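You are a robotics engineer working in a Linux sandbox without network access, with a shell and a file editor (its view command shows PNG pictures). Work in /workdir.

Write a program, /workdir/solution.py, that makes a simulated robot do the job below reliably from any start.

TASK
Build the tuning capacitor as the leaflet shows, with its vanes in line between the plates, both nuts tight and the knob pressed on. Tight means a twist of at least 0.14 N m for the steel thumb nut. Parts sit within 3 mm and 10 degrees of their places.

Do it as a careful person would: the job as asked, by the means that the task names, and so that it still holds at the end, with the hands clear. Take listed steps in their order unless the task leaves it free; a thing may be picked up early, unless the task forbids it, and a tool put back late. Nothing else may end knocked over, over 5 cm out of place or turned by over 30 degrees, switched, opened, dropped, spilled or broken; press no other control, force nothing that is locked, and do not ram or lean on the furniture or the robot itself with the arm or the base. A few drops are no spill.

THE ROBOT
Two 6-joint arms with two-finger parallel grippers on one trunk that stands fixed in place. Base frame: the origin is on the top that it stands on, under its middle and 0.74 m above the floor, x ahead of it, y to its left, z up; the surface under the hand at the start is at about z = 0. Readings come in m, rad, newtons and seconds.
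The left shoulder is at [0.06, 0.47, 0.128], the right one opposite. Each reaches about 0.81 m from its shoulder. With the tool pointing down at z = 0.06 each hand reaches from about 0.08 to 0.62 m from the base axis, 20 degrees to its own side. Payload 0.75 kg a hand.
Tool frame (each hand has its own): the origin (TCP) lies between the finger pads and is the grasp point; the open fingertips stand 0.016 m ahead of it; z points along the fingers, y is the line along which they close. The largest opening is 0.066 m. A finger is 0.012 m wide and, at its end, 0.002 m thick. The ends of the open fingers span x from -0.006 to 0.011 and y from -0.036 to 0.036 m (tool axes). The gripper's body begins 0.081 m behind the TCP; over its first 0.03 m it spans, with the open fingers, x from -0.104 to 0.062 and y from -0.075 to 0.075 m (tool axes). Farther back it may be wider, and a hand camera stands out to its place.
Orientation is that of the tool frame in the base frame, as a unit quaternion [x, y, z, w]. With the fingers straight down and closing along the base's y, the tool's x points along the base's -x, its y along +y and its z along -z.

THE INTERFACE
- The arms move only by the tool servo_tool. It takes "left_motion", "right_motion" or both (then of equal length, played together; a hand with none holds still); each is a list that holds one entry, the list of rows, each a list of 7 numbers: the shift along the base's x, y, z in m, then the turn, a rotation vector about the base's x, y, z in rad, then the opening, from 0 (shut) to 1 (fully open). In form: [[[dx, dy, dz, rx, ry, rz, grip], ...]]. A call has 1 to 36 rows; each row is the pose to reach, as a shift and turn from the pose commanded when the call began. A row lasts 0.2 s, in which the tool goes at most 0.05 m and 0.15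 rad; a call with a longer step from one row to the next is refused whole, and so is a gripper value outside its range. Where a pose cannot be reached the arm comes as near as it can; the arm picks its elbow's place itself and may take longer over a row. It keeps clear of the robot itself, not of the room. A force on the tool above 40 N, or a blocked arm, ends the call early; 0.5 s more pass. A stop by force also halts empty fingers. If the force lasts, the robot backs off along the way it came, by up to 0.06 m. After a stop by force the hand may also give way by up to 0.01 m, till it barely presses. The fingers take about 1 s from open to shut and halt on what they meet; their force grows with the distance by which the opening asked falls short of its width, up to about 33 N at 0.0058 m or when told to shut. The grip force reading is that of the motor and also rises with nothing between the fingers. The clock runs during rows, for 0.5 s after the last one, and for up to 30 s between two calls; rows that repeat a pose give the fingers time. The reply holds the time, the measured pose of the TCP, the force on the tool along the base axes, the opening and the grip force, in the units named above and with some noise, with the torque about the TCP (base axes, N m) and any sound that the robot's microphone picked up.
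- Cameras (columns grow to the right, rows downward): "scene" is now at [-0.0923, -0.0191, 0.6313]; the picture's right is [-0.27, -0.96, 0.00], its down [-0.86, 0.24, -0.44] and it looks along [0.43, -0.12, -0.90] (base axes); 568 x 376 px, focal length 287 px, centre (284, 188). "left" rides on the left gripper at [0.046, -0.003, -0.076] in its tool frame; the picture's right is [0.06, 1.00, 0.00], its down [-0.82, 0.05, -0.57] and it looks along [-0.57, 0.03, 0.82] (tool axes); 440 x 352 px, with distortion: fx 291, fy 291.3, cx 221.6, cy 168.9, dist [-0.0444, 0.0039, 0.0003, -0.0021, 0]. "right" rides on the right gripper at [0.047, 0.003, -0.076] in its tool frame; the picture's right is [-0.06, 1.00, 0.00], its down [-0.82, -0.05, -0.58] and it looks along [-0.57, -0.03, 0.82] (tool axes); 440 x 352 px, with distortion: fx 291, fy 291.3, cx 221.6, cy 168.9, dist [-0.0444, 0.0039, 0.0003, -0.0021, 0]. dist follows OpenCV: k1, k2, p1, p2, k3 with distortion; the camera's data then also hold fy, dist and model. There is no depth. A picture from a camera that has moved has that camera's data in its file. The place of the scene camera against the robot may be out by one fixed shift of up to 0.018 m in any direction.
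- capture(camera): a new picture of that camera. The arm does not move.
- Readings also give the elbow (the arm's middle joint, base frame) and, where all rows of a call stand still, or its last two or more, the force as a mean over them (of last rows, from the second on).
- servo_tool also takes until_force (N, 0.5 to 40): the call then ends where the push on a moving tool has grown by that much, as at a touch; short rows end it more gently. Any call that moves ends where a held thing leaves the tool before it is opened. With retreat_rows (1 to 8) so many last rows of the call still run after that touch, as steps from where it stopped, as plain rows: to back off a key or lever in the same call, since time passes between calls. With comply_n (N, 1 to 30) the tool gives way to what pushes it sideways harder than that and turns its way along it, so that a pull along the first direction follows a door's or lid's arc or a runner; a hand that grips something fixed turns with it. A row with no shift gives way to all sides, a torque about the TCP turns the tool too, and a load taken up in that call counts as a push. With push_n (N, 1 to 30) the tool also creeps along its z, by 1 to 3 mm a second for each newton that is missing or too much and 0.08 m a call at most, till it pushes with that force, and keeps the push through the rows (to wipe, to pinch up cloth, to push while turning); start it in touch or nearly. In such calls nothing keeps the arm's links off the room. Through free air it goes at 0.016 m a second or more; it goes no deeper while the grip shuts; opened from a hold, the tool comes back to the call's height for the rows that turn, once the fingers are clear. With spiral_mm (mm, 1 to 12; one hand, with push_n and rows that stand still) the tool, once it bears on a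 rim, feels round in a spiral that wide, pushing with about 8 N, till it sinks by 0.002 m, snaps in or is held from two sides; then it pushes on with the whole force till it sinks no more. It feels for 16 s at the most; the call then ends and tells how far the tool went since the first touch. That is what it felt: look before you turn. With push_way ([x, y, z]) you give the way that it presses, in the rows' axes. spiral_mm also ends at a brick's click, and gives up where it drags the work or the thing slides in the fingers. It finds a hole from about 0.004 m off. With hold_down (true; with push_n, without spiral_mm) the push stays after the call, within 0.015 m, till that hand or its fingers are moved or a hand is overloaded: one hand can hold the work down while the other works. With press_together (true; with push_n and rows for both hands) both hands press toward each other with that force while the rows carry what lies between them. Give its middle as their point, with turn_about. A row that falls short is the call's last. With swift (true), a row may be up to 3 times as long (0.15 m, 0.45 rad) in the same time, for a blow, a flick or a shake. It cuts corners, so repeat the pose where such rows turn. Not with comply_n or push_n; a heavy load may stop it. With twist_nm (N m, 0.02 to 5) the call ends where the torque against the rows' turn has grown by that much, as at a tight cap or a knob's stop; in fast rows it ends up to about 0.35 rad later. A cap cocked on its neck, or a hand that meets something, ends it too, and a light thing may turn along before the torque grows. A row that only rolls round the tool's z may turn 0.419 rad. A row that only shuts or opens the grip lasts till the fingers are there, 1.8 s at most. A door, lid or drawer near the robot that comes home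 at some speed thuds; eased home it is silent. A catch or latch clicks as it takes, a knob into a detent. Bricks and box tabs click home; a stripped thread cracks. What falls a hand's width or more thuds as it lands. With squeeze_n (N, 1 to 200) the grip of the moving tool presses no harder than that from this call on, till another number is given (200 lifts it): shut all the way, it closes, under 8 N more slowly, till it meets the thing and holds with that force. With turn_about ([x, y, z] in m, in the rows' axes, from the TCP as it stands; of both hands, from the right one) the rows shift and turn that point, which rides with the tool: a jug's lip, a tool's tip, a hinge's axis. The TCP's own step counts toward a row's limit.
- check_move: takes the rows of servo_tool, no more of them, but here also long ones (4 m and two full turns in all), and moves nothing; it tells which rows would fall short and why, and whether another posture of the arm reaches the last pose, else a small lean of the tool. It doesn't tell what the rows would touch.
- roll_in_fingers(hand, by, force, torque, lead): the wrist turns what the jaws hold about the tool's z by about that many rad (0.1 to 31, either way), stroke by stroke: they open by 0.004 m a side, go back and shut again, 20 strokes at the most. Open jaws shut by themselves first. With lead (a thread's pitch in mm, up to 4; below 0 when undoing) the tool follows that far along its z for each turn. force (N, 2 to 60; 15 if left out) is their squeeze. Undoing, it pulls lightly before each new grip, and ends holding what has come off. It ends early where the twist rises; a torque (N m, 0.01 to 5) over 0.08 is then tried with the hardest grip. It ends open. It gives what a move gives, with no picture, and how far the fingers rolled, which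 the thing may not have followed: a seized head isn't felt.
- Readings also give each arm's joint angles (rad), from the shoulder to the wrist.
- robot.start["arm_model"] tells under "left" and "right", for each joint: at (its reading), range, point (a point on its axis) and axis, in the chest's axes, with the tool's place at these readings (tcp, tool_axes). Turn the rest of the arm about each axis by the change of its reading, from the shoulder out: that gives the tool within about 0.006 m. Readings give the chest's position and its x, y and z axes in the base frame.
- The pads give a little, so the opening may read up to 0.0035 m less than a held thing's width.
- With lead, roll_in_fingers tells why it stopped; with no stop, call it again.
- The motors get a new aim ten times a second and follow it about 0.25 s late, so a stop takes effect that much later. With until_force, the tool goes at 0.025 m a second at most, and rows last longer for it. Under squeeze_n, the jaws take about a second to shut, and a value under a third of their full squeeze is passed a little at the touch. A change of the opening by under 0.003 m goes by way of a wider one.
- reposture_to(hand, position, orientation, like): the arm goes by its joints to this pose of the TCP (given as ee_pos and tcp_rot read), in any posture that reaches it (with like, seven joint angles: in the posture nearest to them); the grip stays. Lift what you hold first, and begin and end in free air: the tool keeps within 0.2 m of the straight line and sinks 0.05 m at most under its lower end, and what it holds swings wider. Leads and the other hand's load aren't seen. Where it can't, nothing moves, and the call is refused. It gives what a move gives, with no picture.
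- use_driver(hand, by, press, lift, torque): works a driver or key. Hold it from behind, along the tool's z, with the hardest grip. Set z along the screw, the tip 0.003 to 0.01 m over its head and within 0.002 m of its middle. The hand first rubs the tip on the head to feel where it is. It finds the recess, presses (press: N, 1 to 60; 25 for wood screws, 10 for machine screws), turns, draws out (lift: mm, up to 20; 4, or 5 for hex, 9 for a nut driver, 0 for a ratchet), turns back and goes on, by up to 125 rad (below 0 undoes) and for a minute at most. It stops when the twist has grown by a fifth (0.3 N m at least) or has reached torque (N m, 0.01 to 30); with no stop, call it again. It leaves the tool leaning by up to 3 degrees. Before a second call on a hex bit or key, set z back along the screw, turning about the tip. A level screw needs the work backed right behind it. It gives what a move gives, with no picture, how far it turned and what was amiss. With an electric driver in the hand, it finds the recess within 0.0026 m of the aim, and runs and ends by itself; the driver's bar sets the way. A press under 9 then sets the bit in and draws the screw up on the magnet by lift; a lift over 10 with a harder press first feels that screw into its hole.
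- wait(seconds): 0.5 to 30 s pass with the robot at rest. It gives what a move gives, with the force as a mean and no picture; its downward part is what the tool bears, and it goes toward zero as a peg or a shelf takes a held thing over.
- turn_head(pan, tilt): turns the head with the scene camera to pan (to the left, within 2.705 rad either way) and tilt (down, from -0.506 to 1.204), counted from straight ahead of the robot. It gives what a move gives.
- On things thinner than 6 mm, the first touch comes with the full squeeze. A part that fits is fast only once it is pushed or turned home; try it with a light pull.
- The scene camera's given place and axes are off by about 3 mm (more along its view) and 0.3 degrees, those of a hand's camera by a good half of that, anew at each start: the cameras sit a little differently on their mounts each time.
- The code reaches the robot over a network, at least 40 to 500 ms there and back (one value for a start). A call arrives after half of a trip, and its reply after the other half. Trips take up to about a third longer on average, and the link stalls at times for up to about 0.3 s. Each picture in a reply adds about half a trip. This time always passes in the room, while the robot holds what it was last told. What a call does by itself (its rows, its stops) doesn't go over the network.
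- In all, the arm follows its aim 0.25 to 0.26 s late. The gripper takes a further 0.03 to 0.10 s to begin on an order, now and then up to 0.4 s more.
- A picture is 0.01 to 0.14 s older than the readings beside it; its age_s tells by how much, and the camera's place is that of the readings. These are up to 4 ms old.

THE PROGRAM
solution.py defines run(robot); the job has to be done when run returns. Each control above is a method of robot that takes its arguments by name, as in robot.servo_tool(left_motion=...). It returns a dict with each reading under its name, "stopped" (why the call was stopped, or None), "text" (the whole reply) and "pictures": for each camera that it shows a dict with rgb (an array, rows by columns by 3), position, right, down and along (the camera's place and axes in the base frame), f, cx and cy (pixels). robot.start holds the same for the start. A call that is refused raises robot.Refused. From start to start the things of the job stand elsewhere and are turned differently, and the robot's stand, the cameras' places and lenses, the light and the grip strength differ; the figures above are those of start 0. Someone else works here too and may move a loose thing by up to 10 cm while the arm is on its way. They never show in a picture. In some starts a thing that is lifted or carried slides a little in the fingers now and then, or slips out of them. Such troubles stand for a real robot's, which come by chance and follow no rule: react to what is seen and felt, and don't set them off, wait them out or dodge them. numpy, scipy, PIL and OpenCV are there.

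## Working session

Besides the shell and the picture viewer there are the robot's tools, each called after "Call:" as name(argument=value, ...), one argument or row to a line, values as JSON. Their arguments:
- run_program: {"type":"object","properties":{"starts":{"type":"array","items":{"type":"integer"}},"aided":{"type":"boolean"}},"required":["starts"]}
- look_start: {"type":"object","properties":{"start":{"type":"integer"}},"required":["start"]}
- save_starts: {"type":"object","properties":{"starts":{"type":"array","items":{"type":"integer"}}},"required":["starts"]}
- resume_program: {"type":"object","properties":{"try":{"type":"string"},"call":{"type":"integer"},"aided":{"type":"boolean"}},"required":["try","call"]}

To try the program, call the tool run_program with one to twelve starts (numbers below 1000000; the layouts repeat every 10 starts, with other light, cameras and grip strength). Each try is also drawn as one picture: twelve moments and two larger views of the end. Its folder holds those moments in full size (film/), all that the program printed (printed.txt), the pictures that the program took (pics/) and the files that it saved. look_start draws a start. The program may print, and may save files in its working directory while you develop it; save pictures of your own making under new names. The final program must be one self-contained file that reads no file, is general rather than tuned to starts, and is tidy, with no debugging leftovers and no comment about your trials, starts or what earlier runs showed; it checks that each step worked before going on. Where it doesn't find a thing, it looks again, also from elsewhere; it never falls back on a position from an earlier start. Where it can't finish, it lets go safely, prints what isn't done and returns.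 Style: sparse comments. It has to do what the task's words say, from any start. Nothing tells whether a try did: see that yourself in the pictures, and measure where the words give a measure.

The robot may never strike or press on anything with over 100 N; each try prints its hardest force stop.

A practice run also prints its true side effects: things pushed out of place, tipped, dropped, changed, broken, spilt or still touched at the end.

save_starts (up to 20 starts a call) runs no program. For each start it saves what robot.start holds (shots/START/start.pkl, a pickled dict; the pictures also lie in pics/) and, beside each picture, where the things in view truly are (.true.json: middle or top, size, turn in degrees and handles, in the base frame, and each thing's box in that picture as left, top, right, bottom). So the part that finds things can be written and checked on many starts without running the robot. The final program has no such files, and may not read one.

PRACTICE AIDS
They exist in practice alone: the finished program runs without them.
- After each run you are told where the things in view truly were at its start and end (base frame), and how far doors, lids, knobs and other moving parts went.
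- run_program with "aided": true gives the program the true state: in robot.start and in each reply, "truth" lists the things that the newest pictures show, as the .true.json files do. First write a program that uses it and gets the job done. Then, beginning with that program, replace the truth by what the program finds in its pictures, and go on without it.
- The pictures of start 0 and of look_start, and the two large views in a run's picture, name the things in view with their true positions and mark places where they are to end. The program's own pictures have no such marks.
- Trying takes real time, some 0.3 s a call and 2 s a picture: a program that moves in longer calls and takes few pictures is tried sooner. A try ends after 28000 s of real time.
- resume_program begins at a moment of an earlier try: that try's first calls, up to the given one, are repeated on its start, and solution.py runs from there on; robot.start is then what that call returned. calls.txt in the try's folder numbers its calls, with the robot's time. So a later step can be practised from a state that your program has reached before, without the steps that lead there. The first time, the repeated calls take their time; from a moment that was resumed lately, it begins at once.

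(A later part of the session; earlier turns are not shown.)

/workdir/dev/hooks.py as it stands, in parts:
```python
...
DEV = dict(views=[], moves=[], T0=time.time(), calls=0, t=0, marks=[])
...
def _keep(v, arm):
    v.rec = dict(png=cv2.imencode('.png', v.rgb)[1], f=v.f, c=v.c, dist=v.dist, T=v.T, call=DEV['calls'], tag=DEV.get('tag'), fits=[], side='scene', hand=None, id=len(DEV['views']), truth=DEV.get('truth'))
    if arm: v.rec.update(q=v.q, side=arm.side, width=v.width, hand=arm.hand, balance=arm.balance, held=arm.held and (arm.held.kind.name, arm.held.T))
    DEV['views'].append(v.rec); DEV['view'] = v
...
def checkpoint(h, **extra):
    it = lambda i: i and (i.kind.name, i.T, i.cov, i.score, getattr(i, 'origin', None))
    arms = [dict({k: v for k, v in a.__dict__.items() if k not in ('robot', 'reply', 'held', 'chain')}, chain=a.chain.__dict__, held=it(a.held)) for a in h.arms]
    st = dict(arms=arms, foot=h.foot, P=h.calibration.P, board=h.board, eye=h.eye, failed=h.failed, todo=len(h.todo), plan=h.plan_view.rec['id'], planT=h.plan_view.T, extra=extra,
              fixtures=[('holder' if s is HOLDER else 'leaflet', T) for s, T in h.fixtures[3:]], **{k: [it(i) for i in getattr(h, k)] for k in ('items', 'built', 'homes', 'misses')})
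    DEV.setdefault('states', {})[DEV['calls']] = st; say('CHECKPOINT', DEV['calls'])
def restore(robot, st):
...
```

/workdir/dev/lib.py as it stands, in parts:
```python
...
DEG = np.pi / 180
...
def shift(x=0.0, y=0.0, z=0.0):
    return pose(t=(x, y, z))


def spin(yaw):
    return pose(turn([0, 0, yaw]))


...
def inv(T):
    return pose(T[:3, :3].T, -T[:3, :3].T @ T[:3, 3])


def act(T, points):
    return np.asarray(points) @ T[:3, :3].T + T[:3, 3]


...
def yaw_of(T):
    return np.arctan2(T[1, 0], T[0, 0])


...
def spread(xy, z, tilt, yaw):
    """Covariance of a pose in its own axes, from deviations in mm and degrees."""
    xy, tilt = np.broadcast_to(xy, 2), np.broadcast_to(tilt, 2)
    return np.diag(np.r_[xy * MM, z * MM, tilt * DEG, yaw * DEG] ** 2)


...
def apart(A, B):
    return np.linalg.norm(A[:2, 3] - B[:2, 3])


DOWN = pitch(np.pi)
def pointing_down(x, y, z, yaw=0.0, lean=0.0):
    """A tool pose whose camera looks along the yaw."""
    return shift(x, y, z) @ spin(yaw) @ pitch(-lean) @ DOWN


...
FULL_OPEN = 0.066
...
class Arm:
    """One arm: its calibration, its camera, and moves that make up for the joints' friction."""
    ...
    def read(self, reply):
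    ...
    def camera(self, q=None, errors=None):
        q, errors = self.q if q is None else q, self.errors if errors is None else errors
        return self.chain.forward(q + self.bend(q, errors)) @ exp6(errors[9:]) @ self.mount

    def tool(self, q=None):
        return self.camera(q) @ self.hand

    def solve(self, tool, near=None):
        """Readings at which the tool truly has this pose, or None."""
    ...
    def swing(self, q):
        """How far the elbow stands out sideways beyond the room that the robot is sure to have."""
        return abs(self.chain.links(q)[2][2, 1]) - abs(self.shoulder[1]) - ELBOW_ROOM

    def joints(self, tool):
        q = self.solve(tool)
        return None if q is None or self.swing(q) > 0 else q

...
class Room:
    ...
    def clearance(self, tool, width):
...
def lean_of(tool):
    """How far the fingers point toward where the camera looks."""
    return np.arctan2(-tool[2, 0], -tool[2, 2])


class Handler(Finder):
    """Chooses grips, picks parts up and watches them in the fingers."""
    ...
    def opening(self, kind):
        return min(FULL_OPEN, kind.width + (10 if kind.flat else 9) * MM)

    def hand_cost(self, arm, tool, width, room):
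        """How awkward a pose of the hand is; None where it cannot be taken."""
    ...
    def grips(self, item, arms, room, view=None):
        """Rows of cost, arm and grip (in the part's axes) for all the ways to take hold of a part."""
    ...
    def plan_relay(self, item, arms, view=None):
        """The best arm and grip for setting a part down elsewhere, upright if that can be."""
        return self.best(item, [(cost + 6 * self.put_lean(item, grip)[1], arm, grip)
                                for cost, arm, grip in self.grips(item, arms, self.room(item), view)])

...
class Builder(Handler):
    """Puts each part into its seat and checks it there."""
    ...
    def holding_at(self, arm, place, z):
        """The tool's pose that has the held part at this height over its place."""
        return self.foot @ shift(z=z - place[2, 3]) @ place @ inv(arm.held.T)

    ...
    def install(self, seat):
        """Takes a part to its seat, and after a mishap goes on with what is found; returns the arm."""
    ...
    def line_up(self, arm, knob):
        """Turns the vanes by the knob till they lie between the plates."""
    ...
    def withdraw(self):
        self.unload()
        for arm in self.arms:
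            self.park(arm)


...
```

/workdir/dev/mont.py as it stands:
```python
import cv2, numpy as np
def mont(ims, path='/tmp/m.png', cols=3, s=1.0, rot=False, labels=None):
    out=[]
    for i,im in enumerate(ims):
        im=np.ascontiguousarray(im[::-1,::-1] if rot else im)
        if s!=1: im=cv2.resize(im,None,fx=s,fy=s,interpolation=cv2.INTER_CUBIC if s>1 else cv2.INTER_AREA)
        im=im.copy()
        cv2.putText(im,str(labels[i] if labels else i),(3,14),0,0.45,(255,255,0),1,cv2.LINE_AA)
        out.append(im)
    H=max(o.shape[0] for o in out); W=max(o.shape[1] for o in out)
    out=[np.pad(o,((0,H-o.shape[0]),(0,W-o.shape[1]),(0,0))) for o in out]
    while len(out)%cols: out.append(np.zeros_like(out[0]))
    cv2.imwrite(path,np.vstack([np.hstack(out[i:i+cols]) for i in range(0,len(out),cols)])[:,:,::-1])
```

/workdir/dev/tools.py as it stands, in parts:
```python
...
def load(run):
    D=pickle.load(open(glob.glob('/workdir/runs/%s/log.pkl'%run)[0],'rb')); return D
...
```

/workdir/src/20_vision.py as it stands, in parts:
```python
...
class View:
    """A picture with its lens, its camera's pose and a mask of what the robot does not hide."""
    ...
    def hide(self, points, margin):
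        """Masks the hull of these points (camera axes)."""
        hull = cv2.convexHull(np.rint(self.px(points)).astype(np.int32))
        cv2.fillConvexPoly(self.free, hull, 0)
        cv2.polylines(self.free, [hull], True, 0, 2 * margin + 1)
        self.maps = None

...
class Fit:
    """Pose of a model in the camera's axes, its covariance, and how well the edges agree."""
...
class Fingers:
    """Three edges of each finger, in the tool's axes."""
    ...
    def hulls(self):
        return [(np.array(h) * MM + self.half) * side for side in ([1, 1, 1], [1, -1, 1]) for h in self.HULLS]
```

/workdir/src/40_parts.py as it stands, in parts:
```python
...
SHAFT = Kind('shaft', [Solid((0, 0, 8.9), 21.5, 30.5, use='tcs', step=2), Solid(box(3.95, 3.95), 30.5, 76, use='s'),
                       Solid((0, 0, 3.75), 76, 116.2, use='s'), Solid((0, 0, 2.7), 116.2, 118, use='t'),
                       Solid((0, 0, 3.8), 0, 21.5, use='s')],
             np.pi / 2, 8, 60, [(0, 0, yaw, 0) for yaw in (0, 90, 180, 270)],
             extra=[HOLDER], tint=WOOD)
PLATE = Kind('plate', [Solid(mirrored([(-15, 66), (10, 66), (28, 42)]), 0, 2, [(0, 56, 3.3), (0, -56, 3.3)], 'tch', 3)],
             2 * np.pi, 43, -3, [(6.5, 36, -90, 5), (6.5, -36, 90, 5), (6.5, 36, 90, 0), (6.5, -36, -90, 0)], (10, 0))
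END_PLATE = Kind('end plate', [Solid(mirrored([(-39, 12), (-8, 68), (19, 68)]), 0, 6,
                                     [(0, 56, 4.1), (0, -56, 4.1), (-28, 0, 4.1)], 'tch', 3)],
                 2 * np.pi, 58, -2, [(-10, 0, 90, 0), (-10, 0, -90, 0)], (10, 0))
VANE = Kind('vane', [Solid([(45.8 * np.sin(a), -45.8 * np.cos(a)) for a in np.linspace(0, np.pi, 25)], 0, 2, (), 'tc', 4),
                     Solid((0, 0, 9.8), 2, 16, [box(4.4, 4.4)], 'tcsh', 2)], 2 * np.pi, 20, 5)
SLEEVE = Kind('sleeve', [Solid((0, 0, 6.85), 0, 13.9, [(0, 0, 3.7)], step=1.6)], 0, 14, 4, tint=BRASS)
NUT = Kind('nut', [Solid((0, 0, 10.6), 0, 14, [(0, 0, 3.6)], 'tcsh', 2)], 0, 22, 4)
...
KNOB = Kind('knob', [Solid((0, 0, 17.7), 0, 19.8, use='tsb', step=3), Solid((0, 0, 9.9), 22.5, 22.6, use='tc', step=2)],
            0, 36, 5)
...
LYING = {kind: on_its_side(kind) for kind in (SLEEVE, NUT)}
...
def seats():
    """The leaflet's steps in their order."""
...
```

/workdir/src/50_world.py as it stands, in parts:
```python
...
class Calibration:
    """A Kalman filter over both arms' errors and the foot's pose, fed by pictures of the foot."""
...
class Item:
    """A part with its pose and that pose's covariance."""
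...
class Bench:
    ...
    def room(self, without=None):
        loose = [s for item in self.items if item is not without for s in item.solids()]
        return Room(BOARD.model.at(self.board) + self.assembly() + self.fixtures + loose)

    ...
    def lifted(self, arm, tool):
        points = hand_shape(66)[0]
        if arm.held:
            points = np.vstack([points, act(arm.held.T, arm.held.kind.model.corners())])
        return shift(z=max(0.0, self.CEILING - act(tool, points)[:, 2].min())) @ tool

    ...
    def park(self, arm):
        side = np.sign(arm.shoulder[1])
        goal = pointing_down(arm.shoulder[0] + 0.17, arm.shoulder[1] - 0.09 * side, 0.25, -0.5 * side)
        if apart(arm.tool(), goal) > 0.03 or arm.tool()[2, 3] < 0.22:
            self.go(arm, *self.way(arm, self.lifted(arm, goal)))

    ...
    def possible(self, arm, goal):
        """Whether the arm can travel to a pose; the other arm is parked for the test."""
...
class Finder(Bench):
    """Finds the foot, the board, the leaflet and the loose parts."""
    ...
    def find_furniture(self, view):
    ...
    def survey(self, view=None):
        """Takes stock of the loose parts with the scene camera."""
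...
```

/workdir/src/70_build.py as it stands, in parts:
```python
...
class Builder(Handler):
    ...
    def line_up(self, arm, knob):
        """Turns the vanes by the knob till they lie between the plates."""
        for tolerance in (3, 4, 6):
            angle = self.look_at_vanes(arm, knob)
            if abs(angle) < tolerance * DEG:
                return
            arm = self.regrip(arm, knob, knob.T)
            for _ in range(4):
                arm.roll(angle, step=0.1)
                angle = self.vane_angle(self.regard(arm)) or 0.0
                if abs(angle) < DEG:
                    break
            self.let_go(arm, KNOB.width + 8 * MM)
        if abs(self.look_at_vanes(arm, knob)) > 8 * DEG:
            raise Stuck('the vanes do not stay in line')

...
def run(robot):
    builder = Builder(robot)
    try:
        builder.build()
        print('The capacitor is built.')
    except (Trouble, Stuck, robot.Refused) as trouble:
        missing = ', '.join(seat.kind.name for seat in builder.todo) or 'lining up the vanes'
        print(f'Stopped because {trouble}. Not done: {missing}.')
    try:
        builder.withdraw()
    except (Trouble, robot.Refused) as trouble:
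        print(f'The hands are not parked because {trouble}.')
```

```bash
cd /workdir && cat > dev/dry.py <<'EOF'
# planning-only dry run: ideal arms, vision answers from truth
exec(open('/workdir/dev/tools.py').read())
import json,time
N=int(sys.argv[1]); st=pickle.load(open('shots/%d/start.pkl'%N,'rb'))
things=json.load(open('shots/%d/pics/000_scene.true.json'%N))['things']
class R:
    start=st
    class Refused(Exception): pass
    def capture(s,camera): return st
    def turn_head(s,**k): pass
TIME=[0]; WORST=[0]
def follow(self,path,grip=None,rest=0,contact=False,**o):
    if grip is not None: self.width=grip
    self.push=5
    for q in path: WORST[0]=max(WORST[0],self.swing(q))
    if len(path): self.q=self.aim=path[-1]
    TIME[0]+=0.2*(len(path)+rest+1)+0.9
    return True
Arm.follow=follow; Arm.can=lambda s,p:True
def jaws(self,w,**o):
    self.width=w if w else CUR[0].width-1.5e-3; TIME[0]+=2
Arm.jaws=jaws
def look(self):
    v=View(st['pictures'][self.side]); v.arm,v.width,v.q=self,self.width,self.q; v.T=self.camera(); v.img[:]=100; TIME[0]+=.6
    for hull in Fingers(self.width).hulls(): v.hide(act(self.hand,hull),3)
    return v
Arm.look=look
def roll(self,angle,*a,**k):
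    self.q=self.q+[0,0,0,0,0,angle*self.chain.handed]; self.twist=.4; return np.random.rand()>.3
Arm.roll=roll; Arm.bear=lambda s,f:True
h=Builder(R()); CUR=[None]
rgb,f,c,dist,T,foot,board=pickle.load(open('/tmp/plans.pkl','rb'))[N]
h.calibration=Calibration(h.arms,foot)
v=View(dict(rgb=rgb,f=f[0],fy=f[1],cx=c[0]+.5,cy=c[1]+.5,dist=dist,right=T[:3,0],down=T[:3,1],along=T[:3,2],position=T[:3,3])); h.plan_view=v; h.eye=v.T
h.find_furniture(v); off=shift(*(foot[:2,3]-[.191,-.064]))
search=lambda view,model,prior,cov,*a,**k: Fit(prior,cov,.9,60,0)
fit=search
Calibration.update=lambda self,view,model,**k: (search(view,model,inv(view.T)@self.foot,np.eye(6)),True)[1]
K={'square shaft':SHAFT,'fixed plate':PLATE,'brass sleeve':SLEEVE,'copper vane':VANE}
C=spread(1,1,1,1); L=[]
for t in things:
    k=K.get(t['name'])
    if not k: continue
    x,y,z=t['centre']; z0=t['foot_top_z'][0]; yaw=t['yaw']*DEG+np.pi/2
    if k is SLEEVE and t['tilt']>45: k=LYING[SLEEVE]; z0=.009*(z>.012)
    L.append(Item(k,shift(x,y,z0)@spin(yaw)@shift({PLATE:-.0065,VANE:-.018}.get(k,0)),C,1))
while sum(i.kind.upright is SLEEVE for i in L)<8: L.append(Item(SLEEVE,shift(.14+.03*(len(L)%4),.046,.009),C,1))
L+=[Item(END_PLATE,shift(.332,-.064,.019),C,1),Item(NUT,shift(.095,.006,.009),C,1),Item(NUT,shift(.095,-.054,.009),C,1),Item(KNOB,shift(.095,-.119,.009),C,1)]
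for i in L: i.T=off@i.T
h.items=L; h.homes=[Item(i.kind,i.T) for i in L]
_ap=Handler.approach
def ap(self,arm,item,grip):
    Finder.sighted=lambda s,v,k,c,r:[item]
    return _ap(self,arm,item,grip)
Handler.approach=ap
Finder.survey=lambda s,v=None: print('   SURVEY')
Finder.seek=lambda s,k,p: print('   SEEK')
_g=Handler.grasp
def g(self,arm,item,grip):
    T=item.T@grip; print('   grasp',arm.side,item.kind.name,item.T[:3,3]*1e3,'lean',round(lean_of(T)/DEG),'q',arm.joints(T),'clear %.1f'%(1e3*self.room(item).clearance(T,self.opening(item.kind)))); return _g(self,arm,item,grip)
Handler.grasp=g
_sd=Handler.set_down
def sd(self,arm,tool): print('   set down',tool[:3,3]*1e3,arm.joints(tool)); _sd(self,arm,tool)
Handler.set_down=sd
_h=Builder.hover
def hv(self,arm,seat):
    r=_h(self,arm,seat); T=self.holding_at(arm,*r); print('   put end %.1f'%(r[1]*1e3),'q',arm.joints(T),'clear %.1f'%(1e3*self.room().clearance(T,seat.kind.width+.006))); return r
Builder.hover=hv
for a in h.arms: a.reply=st
if os.environ.get('HOOKS'):
    os.chdir('/tmp')
    exec(open('/workdir/dev/hooks.py').read()); _keep(v,None)
    checkpoint(h); s0=DEV['states'][0]; s0['plan_rec']=DEV['views'][0]; restore(R(),pickle.loads(pickle.dumps(s0)))
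for a in h.arms: h.park(a)
WORST[0]=0
if len(sys.argv)>2: h.todo=eval(sys.argv[2])
while h.todo:
    seat=h.todo[0]; CUR[0]=seat.kind; t=time.time(); t0=TIME[0]
    arm=h.install(seat); print(seat.kind.name,'cpu %.1f sim %d'%(time.time()-t,TIME[0]-t0))
    h.todo.pop(0)
h.line_up(arm,seat); h.withdraw(); print('DONE sim',TIME[0],'worst swing',WORST[0])
EOF
time HOOKS=1 python3 dev/dry.py 0 > /tmp/dry0.txt 2>&1; tail -30 /tmp/dry0.txt | cut -c1-170
```

```text
[0 0s]   NOTE VANES v332 0.90 n60 -44.0
[0 0s] NOTE regrip [0. 0. 0. 0. 0. 0.]
[0 0s]    settle n=0 miss 0.00 dz -0.0
[0 0s]    settle n=0 miss 0.00 dz -0.0
[0 0s]   held v333 0.90 w34.5 at [ 2.  -0.  21.5] by [ 0. -0.  0.  0. -0. -0.] in foot [-17.   0. 107.]
[0 0s]    roll -0.77 -> q6 -0.785 aim -0.017 M [ 0.   -0.03  0.  ] F [-0.7 -0.1  0.2] w 34.5 [179.94 -65.97 137.51]
[0 0s]   held v334 0.90 w34.5 at [ 2.  -0.  21.5] by [ 0. -0.  0. -0.  0. -0.] in foot [-15.6    0.23 107.  ]
[0 0s]   NOTE VANES v334 0.90 n60 -44.0
[0 0s]    roll -0.77 -> q6 -1.553 aim -0.017 M [ 0.   -0.03  0.  ] F [-0.7 -0.1  0.2] w 34.5 [179.85 -65.98 137.51]
[0 0s]   held v335 0.90 w34.5 at [ 2.  -0.  21.5] by [ 0. -0.  0. -0. -0. -0.] in foot [-14.76   1.37 107.  ]
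[0 0s]   NOTE VANES v335 0.90 n60 -44.0
[0 0s]    roll -0.77 -> q6 -2.321 aim -0.017 M [ 0.   -0.03  0.  ] F [-0.7 -0.1  0.2] w 34.5 [179.79 -66.06 137.51]
[0 0s]   held v336 0.90 w34.5 at [ 2.  -0.  21.5] by [ 0. -0.  0.  0. -0.  0.] in foot [-14.95   2.78 107.  ]
[0 0s]   NOTE VANES v336 0.90 n60 -44.0
[0 0s]    roll -0.77 -> q6 -3.089 aim -0.017 M [ 0.   -0.03  0.  ] F [-0.7 -0.1  0.2] w 34.5 [179.81 -66.15 137.51]
[0 0s]   held v337 0.90 w34.5 at [ 2.  -0.  21.5] by [ 0. -0.  0.  0. -0.  0.] in foot [-16.06   3.66 107.  ]
[0 0s]   NOTE VANES v337 0.90 n60 -44.0
Traceback (most recent call last):
  File "/workdir/dev/dry.py", line 81, in <module>
    h.line_up(arm,seat); h.withdraw(); print('DONE sim',TIME[0],'worst swing',WORST[0])
    ~~~~~~~~~^^^^^^^^^^
  File "<string>", line 31, in <lambda>
  File "<string>", line 177, in _
  File "<string>", line 1821, in line_up
  File "<string>", line 1485, in let_go
  File "<string>", line 994, in go
  File "<string>", line 680, in move
  File "<string>", line 676, in route
  File "<string>", line 662, in line
Trouble: the right arm cannot reach [ 0.18 -0.07  0.17]
real	1m5.104s
user	1m4.549s
sys	0m0.173s
```

```bash
cd /workdir && python3 - <<'EOF'
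p='src/70_build.py'; s=open(p).read()
s=s.replace("""                if abs(angle) < DEG:
                    break
""","""                if abs(angle) < DEG or abs(arm.wrist + angle) > self.STROKE:
                    break
""")
s=s.replace("except (Trouble, Stuck, robot.Refused) as trouble:","except Exception as trouble:")
open(p,'w').write(s)
p='dev/dry.py'; s=open(p).read()
s=s.replace("for a in h.arms: a.reply=st\n","for a in h.arms: a.reply=st\nANG=iter([.1,.03,.01,0,0,0,0]); Builder.vane_angle=lambda s,v:(fit(v,VANE.model,np.eye(4),C),next(ANG))[1]\n")
open(p,'w').write(s)
EOF
(for n in 0 1 2 3 4; do python3 dev/dry.py $n > /tmp/dry$n.txt 2>&1; done) & (for n in 5 6 7 8 9; do python3 dev/dry.py $n > /tmp/dry$n.txt 2>&1; done); wait
for n in 0 1 2 3 4 5 6 7 8 9; do echo "== $n"; grep -E "set down|SURVEY|SEEK|DONE|Trouble|Stuck|Error|lying|left sleeve|room" /tmp/dry$n.txt | head -12| cut -c1-150; done
```

```text
== 0
   grasp left sleeve [243.53  42.91   9.  ] lean 0 q [ 1.17  0.51  1.52 -0.    1.12 -0.23] clear 4.0
   grasp left sleeve [296.53  22.91   9.  ] lean 0 q [ 1.08  0.64  1.29 -0.    1.22  0.02] clear 4.0
DONE sim 1329.400000000001 worst swing 0.00046340419392275345
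== 1
   grasp right lying sleeve [ 399.49 -326.61    0.  ] lean 0 q [0.4  0.25 1.97 0.   0.92 0.27] clear 4.4
   set down [ 283.56 -192.52   29.72] [ 0.89  0.2   2.02 -0.    0.92 -0.15]
DONE sim 1788.1999999999932 worst swing 0.0004981071907176199
== 2
   SURVEY
   SEEK
   SEEK
   SEEK
   SEEK
   SEEK
   SEEK
   SEEK
   SEEK
   SEEK
   SEEK
   SEEK
== 3
   grasp left sleeve [-26.74  99.35   0.  ] lean 0 q [ 1.8   0.29  1.92 -0.    0.93 -0.36] clear 3.9
Stuck: the nut does not stay in its place
== 4
   grasp right lying sleeve [  44.1 -218.1    0. ] lean -22 q [ 1.31 -0.02  2.41  0.48  0.91  1.  ] clear 2.3
   set down [ 256.72 -212.7    30.23] [ 1.35  0.07  2.58 -1.58  0.75  2.48]
Stuck: the nut does not stay in its place
== 5
   grasp left sleeve [234.45  48.96   9.  ] lean 0 q [1.17 0.47 1.58 0.   1.09 1.43] clear 4.0
   SURVEY
   SEEK
   SEEK
   SEEK
   SEEK
   SEEK
   SEEK
   SEEK
   SEEK
   SEEK
   SEEK
== 6
   grasp right lying sleeve [ 406.63 -237.94    0.  ] lean -35 q [ 0.82  0.24  2.18 -1.02  0.55 -1.4 ] clear 1.6
   set down [ 334.31 -250.05   27.04] [ 1.13  0.31  2.19 -1.05  1.07  2.39]
Stuck: the nut does not stay in its place
== 7
   grasp left sleeve [319.12  26.45   9.  ] lean 0 q [ 1.05  0.66  1.25 -0.    1.23 -1.36] clear 3.9
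   SURVEY
   SURVEY
   SEEK
   SEEK
   SEEK
   SEEK
   SEEK
   SEEK
   SEEK
   SEEK
   SEEK
== 8
   SURVEY
   SEEK
   SEEK
   SEEK
   SEEK
   SEEK
   SEEK
   SEEK
   SEEK
   SEEK
   SEEK
   SEEK
== 9
   SURVEY
   SEEK
   SEEK
   SEEK
   SEEK
   SEEK
   SEEK
   SEEK
   SEEK
   SEEK
   SEEK
   SEEK
```

```bash
cd /workdir && for n in 2 5 7 8 9; do echo "== $n"; grep -v SEEK /tmp/dry$n.txt | grep -B4 -m1 SURVEY | cut -c1-130; tail -1 /tmp/dry$n.txt; python3 -c "
import json
print([(t['centre'],t['tilt']) for t in json.load(open('shots/$n/pics/000_scene.true.json'))['things'] if 'sleeve' in t['name']])"; done; grep -c . /tmp/dry3.txt; grep -A12 "grasp right nut" /tmp/dry3.txt | head -20
```

```text
== 2
vane cpu 1.9 sim 53
   grasp right sleeve [145.31  41.54   9.  ] lean 0 q [1.41 0.68 1.21 0.   1.25 0.1 ] clear 4.0
   put end 63.9 q [1.26 0.48 1.34 0.   1.32 0.48] clear 4.7
sleeve cpu 3.2 sim 49
   SURVEY
Stuck: no sleeve is to be found where it can be taken
[([0.351, -0.331, 0.016], 0)]
== 5
vane cpu 2.2 sim 53
   grasp right sleeve [ 392.45 -324.04    0.  ] lean 0 q [ 0.42  0.22  2.   -0.    0.92 -2.04] clear 1.2
   put end 63.9 q [1.26 0.5  1.29 0.   1.36 0.74] clear 5.5
sleeve cpu 3.8 sim 56
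   SURVEY
Stuck: no sleeve is to be found where it can be taken
[([0.388, -0.327, 0.007], 0)]
== 7
plate cpu 0.7 sim 50
   grasp right sleeve [  47.12 -100.55    0.  ] lean 0 q [1.6  0.25 1.98 0.   0.91 1.86] clear 4.0
   put end 79.9 q [1.26 0.48 1.28 0.   1.38 1.26] clear 4.7
sleeve cpu 3.3 sim 53
   SURVEY
Stuck: no sleeve is to be found where it can be taken
[([0.314, 0.026, 0.016], 0), ([0.125, -0.233, 0.016], 0), ([0.396, -0.036, 0.006], 90), ([0.237, -0.196, 0.016], 0), ([0.274, -0.173, 0.016], 0), ([0.231, -0.443, 0.007], 0), ([0.336, -0.281, 0.016], 0), ([0.042, -0.101, 0.007], 0)]
== 8
vane cpu 1.9 sim 53
   grasp right sleeve [140.38  47.89   9.  ] lean 0 q [1.42 0.7  1.17 0.   1.27 0.11] clear 4.0
   put end 63.9 q [1.27 0.5  1.31 0.   1.34 0.48] clear 4.7
sleeve cpu 2.9 sim 49
   SURVEY
Stuck: no sleeve is to be found where it can be taken
[([0.319, -0.226, 0.016], 0)]
== 9
plate cpu 0.8 sim 50
   grasp right sleeve [194.58  47.16   9.  ] lean 0 q [ 1.32  0.74  1.09 -0.    1.3   0.01] clear 4.0
   put end 79.9 q [1.28 0.47 1.3  0.   1.37 1.28] clear 4.7
sleeve cpu 2.9 sim 53
   SURVEY
Stuck: no sleeve is to be found where it can be taken
[([0.371, -0.263, 0.016], 0), ([0.303, -0.234, 0.016], 0), ([0.367, -0.313, 0.016], 0)]
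67
   grasp right nut [99.26  5.35  9.  ] lean 0 q [1.49 0.54 1.47 0.   1.14 0.96] clear 4.0
   put end 105.0 q [1.26 0.46 1.23 0.   1.45 1.27] clear 9.8
nut cpu 2.4 sim 51
   grasp right nut [ 99.26 -54.65   9.  ] lean 0 q [1.48 0.36 1.76 0.   1.01 2.26] clear 3.1
   put end 105.0 q [1.18 0.11 1.76 0.   1.28 1.19] clear 9.8
the nut does not come tight
the nut does not come tight
the nut does not come tight
the nut does not come tight
the nut does not come tight
the nut does not come tight
Traceback (most recent call last):
  File "/workdir/dev/dry.py", line 80, in <module>
    arm=h.install(seat); print(seat.kind.name,'cpu %.1f sim %d'%(time.time()-t,TIME[0]-t0))
  File "<string>", line 1788, in install
Stuck: the nut does not stay in its place
```

```bash
cd /workdir && python3 - <<'EOF'
p='dev/dry.py'; s=open(p).read()
s=s.replace("self.q=self.q+[0,0,0,0,0,angle*self.chain.handed]; self.twist=.4; return np.random.rand()>.3","stop='twist_nm' in k and np.random.rand()<.3; self.q=self.q+[0,0,0,0,0,angle*self.chain.handed*(.5 if stop else 1)]; self.twist=.05 if 'twist_nm' in k else .4; return not stop")
a=s.index("K={'square"); b=s.index("h.items=L;")
s=s[:a]+'''C=spread(1,1,1,1); L=h.items
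things+=json.load(open('shots/%d/pics/000_scene.true.json'%(N+10)))['things']
for t in things:
    if 'sleeve' in t['name']:
        x,y,z=t['centre']; T=off@shift(x,y,.009*(z>.012))@spin(t['yaw']*DEG+np.pi/2)
        i=min((i for i in L if i.kind.upright is SLEEVE),key=lambda i:apart(i.T,T))
        if apart(i.T,T)<.02:
            i.T=T
            if t['tilt']>45: i.kind=LYING[SLEEVE]
for i in L:
    if i.kind in (PLATE,END_PLATE): i.T=shift(*i.T[:2,3],.019)@spin(yaw_of(i.T))
'''+s[b:]
s=s.replace("h.find_furniture(v);","h.find_furniture(v); h.survey(v);")
open(p,'w').write(s)
EOF
(for n in 0 2 3 4 1; do python3 dev/dry.py $n > /tmp/dry$n.txt 2>&1; done) & (for n in 5 6 7 8 9; do python3 dev/dry.py $n > /tmp/dry$n.txt 2>&1; done); wait
for n in 0 1 2 3 4 5 6 7 8 9; do echo "== $n"; grep -E "set down|SURVEY|DONE|Trouble|Stuck|Error|lying|left sleeve|room|clear [012]\." /tmp/dry$n.txt | grep -v "plate\|put end" | head -12| cut -c1-150; done
```

```text
== 0
   grasp left sleeve [243.53  42.91   9.  ] lean 0 q [ 1.17  0.51  1.52 -0.    1.12 -0.23] clear 4.0
   grasp left sleeve [296.53  22.91   9.  ] lean 0 q [ 1.08  0.64  1.29 -0.    1.22  0.02] clear 4.0
DONE sim 1116.400000000004 worst swing 0.0004610170348241377
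== 1
   grasp right lying sleeve [ 399.49 -326.61    0.  ] lean 0 q [0.4  0.25 1.97 0.   0.92 0.27] clear 4.4
   set down [ 283.56 -192.52   29.72] [ 0.89  0.2   2.02 -0.    0.92 -0.15]
DONE sim 1113.9000000000037 worst swing 0.0004981071907176199
== 2
   grasp left sleeve [300.37  22.55   9.  ] lean 0 q [ 1.08  0.65  1.27 -0.    1.22 -0.23] clear 4.0
   grasp right sleeve [  50.31 -291.46    0.  ] lean 0 q [ 1.61 -0.33  2.65  0.    0.82  1.86] clear 2.5
DONE sim 1125.2000000000037 worst swing 0.0004759530837322584
== 3
   grasp left sleeve [-26.74  99.35   0.  ] lean 0 q [ 1.8   0.29  1.92 -0.    0.93 -0.36] clear 3.9
DONE sim 1116.300000000004 worst swing 0.0004310600491821276
== 4
   grasp right lying sleeve [  44.1 -218.1    0. ] lean -22 q [ 1.31 -0.02  2.41  0.48  0.91  1.  ] clear 2.3
   set down [ 256.72 -212.7    30.23] [ 1.35  0.07  2.58 -1.58  0.75  2.48]
DONE sim 1140.5000000000036 worst swing 0.0004665550373961075
== 5
   grasp right sleeve [ 392.45 -324.04    0.  ] lean 0 q [ 0.42  0.22  2.   -0.    0.92 -2.04] clear 1.2
   grasp right lying sleeve [  45.45 -269.04    0.  ] lean -22 q [ 1.25 -0.14  2.58  0.48  0.89  0.91] clear 2.5
   set down [ 257.32 -194.     28.22] [ 1.36  0.12  2.51 -1.55  0.75  2.45]
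   grasp right knob [ 107.88 -124.85    9.  ] lean 0 q [1.43 0.18 2.05 0.   0.92 1.17] clear 1.7
DONE sim 1161.2000000000032 worst swing 0.00040948381395421174
== 6
   grasp right lying sleeve [ 406.63 -238.94    0.  ] lean -35 q [ 0.82  0.24  2.18 -1.02  0.55 -1.4 ] clear 1.6
   set down [ 333.44 -237.33   27.04] [ 1.14  0.25  2.3  -1.25  0.92  2.37]
DONE sim 1165.7000000000032 worst swing 0.00041691373127926423
== 7
   grasp left sleeve [319.12  26.45   9.  ] lean 0 q [ 1.05  0.66  1.25 -0.    1.23 -1.36] clear 4.0
   SURVEY
   SURVEY
Stuck: no sleeve is to be found where it can be taken
== 8
   grasp left sleeve [305.6   52.47   9.  ] lean 0 q [ 1.04  0.57  1.42 -0.    1.16 -0.53] clear 4.0
   grasp left sleeve [275.38  49.89   9.  ] lean 0 q [ 1.1   0.53  1.48  0.    1.13 -0.  ] clear 4.0
   SURVEY
Stuck: no sleeve is to be found where it can be taken
== 9
DONE sim 1129.5000000000039 worst swing 0.0004706107396512532
```

```bash
cd /workdir && for n in 7 8; do grep -E "grasp.*sleeve|SURVEY|set down" /tmp/dry$n.txt | cut -c1-120; done; cat > /tmp/t_sl.py <<'EOF'
import sys; N=sys.argv[1]; sys.argv=['',N,'[]']
src=open('/workdir/dev/dry.py').read().split("if len(sys.argv)>2")[0]; exec(src)
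seat=seats()[3]
for i in [i for i in h.items if i.kind.upright is SLEEVE]:
    g=list(h.grips(i,h.arms,h.room(i)))
    print(i.kind.name,i.T[:3,3]*1e3,round(yaw_of(i.T)/DEG),len(g),min([x[0] for x in g],default=None))
    if len(g)<3:
        room=h.room(i)
        for arm in h.arms:
            for gr in i.kind.grips[::1 if i.kind is not SLEEVE else 2]:
                T=i.T@gr; q=arm.solve(T)
                print('    ',arm.side,round(yaw_of(T@DOWN)/DEG),round(lean_of(T)/DEG),'clear %.1f'%(1e3*room.clearance(shift(z=.002)@T,.023)),q,q is not None and round(arm.swing(q)*1e3))
EOF
python3 /tmp/t_sl.py 7; python3 /tmp/t_sl.py 8
```

```text
   grasp left sleeve [319.12  26.45   9.  ] lean 0 q [ 1.05  0.66  1.25 -0.    1.23 -1.36] clear 4.0
   grasp right sleeve [ 341.12 -280.55    9.  ] lean 0 q [ 0.6   0.15  2.1  -0.    0.9  -2.18] clear 4.0
   grasp right sleeve [ 279.12 -172.55    9.  ] lean 0 q [ 0.94  0.24  1.96 -0.    0.94 -0.11] clear 4.0
   grasp right sleeve [ 130.12 -232.55    9.  ] lean 0 q [ 1.28 -0.1   2.42  0.    0.83  0.6 ] clear 4.0
   grasp right sleeve [ 242.12 -195.55    9.  ] lean 0 q [ 0.98  0.13  2.12 -0.    0.89  0.04] clear 4.0
   grasp right sleeve [ 235.12 -442.55    0.  ] lean 0 q [ 0.16 -0.31  2.66 -0.    0.79 -0.94] clear 4.0
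   grasp right sleeve [  47.12 -100.55    0.  ] lean 0 q [1.6  0.25 1.98 0.   0.91 1.86] clear 4.0
   SURVEY
   SURVEY
   grasp right sleeve [126.38  56.89   9.  ] lean 0 q [1.44 0.73 1.12 0.   1.29 0.76] clear 4.0
   grasp right sleeve [ 319.38 -224.11    9.  ] lean 0 q [ 0.76  0.21  2.01 -0.    0.93 -0.37] clear 4.0
   grasp left sleeve [305.6   52.47   9.  ] lean 0 q [ 1.04  0.57  1.42 -0.    1.16 -0.53] clear 4.0
   grasp right sleeve [ 133.38 -170.11    9.  ] lean 0 q [ 1.33  0.07  2.2  -0.    0.87 -0.41] clear 4.0
   grasp left sleeve [275.38  49.89   9.  ] lean 0 q [ 1.1   0.53  1.48  0.    1.13 -0.  ] clear 4.0
   grasp right sleeve [177.38  47.89   9.  ] lean 0 q [1.35 0.73 1.12 0.   1.29 0.07] clear 4.0
   grasp right sleeve [  -7.62 -284.11   -0.  ] lean 0 q [ 1.91 -0.24  2.6   0.    0.78  1.45] clear 4.0
   SURVEY
lying sleeve [401.12 -36.55   0.  ] 11 3 5.523001530105345
sleeve [ 341.12 -280.55    9.  ] 69 18 1.8600537461001285
sleeve [319.12  26.45   9.  ] -108 21 2.0720715118658966
sleeve [ 279.12 -172.55    9.  ] 60 7 0.7677067394192891
sleeve [ 235.12 -442.55    0.  ] 168 23 5.74546969209964
sleeve [ 242.12 -195.55    9.  ] -171 14 0.512526061590857
sleeve [ 130.12 -232.55    9.  ] -6 23 0.6793165253675019
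sleeve [  47.12 -100.55    0.  ] 45 11 3.570191935914626
sleeve [ 319.38 -224.11    9.  ] 5 0 None
     left 5 0 clear -16.3 None False
     left 35 0 clear -9.5 None False
     left 65 0 clear -9.5 None False
     left 95 0 clear -9.5 None False
     left 125 0 clear -14.3 None False
     left 155 0 clear -16.3 None False
     left -175 0 clear -13.6 None False
     left -145 0 clear -6.4 None False
     left -115 0 clear -8.7 None False
     left -85 0 clear -2.6 None False
     left -55 0 clear -10.2 None False
     left -25 0 clear -16.3 None False
     right 5 0 clear -16.3 [0.76 0.21 2.01 0.   0.93 0.67] -194
     right 35 0 clear -9.5 [0.76 0.21 2.01 0.   0.93 0.15] -194
     right 65 0 clear -9.5 [ 0.76  0.21  2.01 -0.    0.93 -0.37] -194
     right 95 0 clear -9.5 [ 0.76  0.2   2.01 -0.    0.93 -0.9 ] -194
     right 125 0 clear -14.3 [ 0.76  0.2   2.02 -0.    0.92 -1.42] -194
     right 155 0 clear -16.3 [ 0.76  0.2   2.02 -0.    0.92 -1.94] -193
     right -175 0 clear -13.6 [ 0.76  0.2   2.02 -0.    0.92 -2.47] -193
     right -145 0 clear -6.4 [ 0.76  0.2   2.03 -0.    0.92 -2.99] -192
     right -115 0 clear -8.7 [0.76 0.2  2.03 0.   0.92 2.76] -192
     right -85 0 clear -2.6 [0.75 0.2  2.02 0.   0.92 2.24] -192
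     right -55 0 clear -10.2 [0.75 0.2  2.02 0.   0.92 1.71] -193
     right -25 0 clear -16.3 [0.75 0.2  2.01 0.   0.92 1.19] -193
sleeve [305.6   52.47   9.  ] 0 23 1.8698835024019838
sleeve [275.38  49.89   9.  ] 87 23 1.5791382912529786
sleeve [177.38  47.89   9.  ] -32 27 0.8934425533656117
sleeve [ 133.38 -170.11    9.  ] 130 23 0.6790124009476989
sleeve [126.38  56.89   9.  ] 159 46 1.0731639403780275
sleeve [  -7.62 -284.11    0.  ] -4 23 5.154618806337933
sleeve [ -5.56 -74.67   0.  ] 0 0 None
     left 0 0 clear -15.7 [1.69 0.8  1.01 0.   1.32 1.69] -368
     left 30 0 clear -15.5 [1.69 0.8  1.02 0.   1.32 2.21] -367
     left 60 0 clear -11.8 [1.69 0.8  1.03 0.   1.32 2.74] -366
     left 90 0 clear -23.8 None False
     left 120 0 clear -25.3 [ 1.69  0.8   1.03 -0.    1.32 -2.5 ] -366
     left 150 0 clear -15.5 [ 1.69  0.8   1.02 -0.    1.32 -1.97] -367
     left 180 0 clear -15.7 [ 1.69  0.81  1.01 -0.    1.33 -1.45] -368
     left -150 0 clear -12.7 [ 1.69  0.81  1.   -0.    1.33 -0.92] -368
     left -120 0 clear -7.7 [ 1.69  0.81  1.   -0.    1.33 -0.4 ] -369
     left -90 0 clear -17.5 [1.69 0.81 0.99 0.   1.33 0.12] -369
     left -60 0 clear -2.5 [1.69 0.81 1.   0.   1.33 0.64] -369
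     left -30 0 clear -15.5 [1.69 0.81 1.   0.   1.33 1.16] -368
     right 0 0 clear -15.7 [1.73 0.33 1.85 0.   0.96 1.73] -265
     right 30 0 clear -15.5 [1.73 0.34 1.84 0.   0.96 1.21] -265
     right 60 0 clear -11.8 [1.73 0.34 1.84 0.   0.97 0.68] -266
     right 90 0 clear -23.8 [1.73 0.34 1.84 0.   0.97 0.16] -266
     right 120 0 clear -25.3 [ 1.74  0.34  1.84 -0.    0.97 -0.36] -266
     right 150 0 clear -15.5 [ 1.74  0.34  1.84 -0.    0.96 -0.88] -265
     right 180 0 clear -15.7 [ 1.74  0.34  1.84 -0.    0.96 -1.4 ] -265
     right -150 0 clear -12.7 [ 1.74  0.33  1.85 -0.    0.96 -1.93] -264
     right -120 0 clear -7.7 [ 1.74  0.33  1.85 -0.    0.96 -2.45] -263
     right -90 0 clear -17.5 [ 1.74  0.33  1.85 -0.    0.96 -2.98] -263
     right -60 0 clear -2.5 [1.73 0.33 1.85 0.   0.96 2.78] -263
     right -30 0 clear -15.5 [1.73 0.33 1.85 0.   0.96 2.25] -264
```

```bash
cd /workdir && cat > /tmp/t_sl.py <<'EOF'
import sys; N=sys.argv[1]; sys.argv=['',N,'[]']
src=open('/workdir/dev/dry.py').read().split("if len(sys.argv)>2")[0]; exec(src)
seat=seats()[3]
i=[i for i in h.items if i.kind is LYING[SLEEVE]][0]
room=h.room(i)
for arm in h.arms:
    for gr in i.kind.grips:
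        T=i.T@gr; q=arm.solve(T)
        print('    ',arm.side,round(yaw_of(T@DOWN)/DEG),round(lean_of(T)/DEG),'clear %.1f'%(1e3*room.clearance(shift(z=.002)@T,.023)),q,h.hand_cost(arm,shift(z=.002)@T,.023,room))
arm,grip=h.plan_relay(i,h.arms); print(arm.side,yaw_of(i.T@grip@DOWN)/DEG,lean_of(grip)/DEG)
for farther, aside, turn_by in h.GLANCES:
    goal = h.lifted(arm, pointing_down(*i.place, 0, yaw_of(i.T@grip@DOWN) + turn_by) @ shift(.063 + farther, aside))
    print(goal[:3,3],h.room().clearance(goal, FULL_OPEN),h.possible(arm, goal))
EOF
python3 /tmp/t_sl.py 7
```

```text
     left 11 0 clear -3.1 None None
     left -169 0 clear 6.4 None None
     left 11 45 clear -0.4 [ 1.22  0.98  0.88 -0.82  1.26  1.67] None
     left -169 45 clear -4.8 None None
     left 11 32 clear 3.6 [ 1.16  0.98  0.78 -0.57  1.29  1.48] None
     left -169 32 clear -4.6 None None
     left 11 -22 clear -5.2 None None
     left -169 -22 clear 4.5 [ 1.11  1.01  0.67 -0.38  1.37 -1.78] None
     left 11 -35 clear -5.5 None None
     left -169 -35 clear 1.8 [ 1.18  0.97  0.82 -0.63  1.27 -1.6 ] None
     right 11 0 clear -3.1 [0.9  0.82 0.97 0.   1.34 0.71] None
     right -169 0 clear 6.4 [ 0.91  0.81  1.   -0.    1.33 -2.43] 4.928638643304943
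     right 11 45 clear -0.4 [ 1.12  0.58  1.66 -1.1   0.69  1.74] None
     right -169 45 clear -4.8 None None
     right 11 32 clear 3.6 [ 1.06  0.59  1.53 -0.63  0.75  1.28] 8.131843172204926
     right -169 32 clear -4.6 None None
     right 11 -22 clear -5.2 None None
     right -169 -22 clear 4.5 [ 1.01  0.62  1.41 -0.37  0.88 -2.12] 3.8874152004053695
     right 11 -35 clear -5.5 None None
     right -169 -35 clear 1.8 [ 1.08  0.58  1.58 -0.75  0.72 -1.75] 5.175384479853435
right -169.00000000000003 -21.999999999999993
[ 0.46 -0.02  0.17] 0.03 False
[ 0.41 -0.04  0.17] 0.03 False
[0.44 0.01 0.17] 0.03 False
[ 0.46 -0.07  0.17] 0.03 False
[ 0.45 -0.07  0.17] 0.03 False
[0.44 0.01 0.17] 0.03 False
[0.39 0.03 0.17] 0.03 False
[ 0.42 -0.1   0.17] 0.03 True
```

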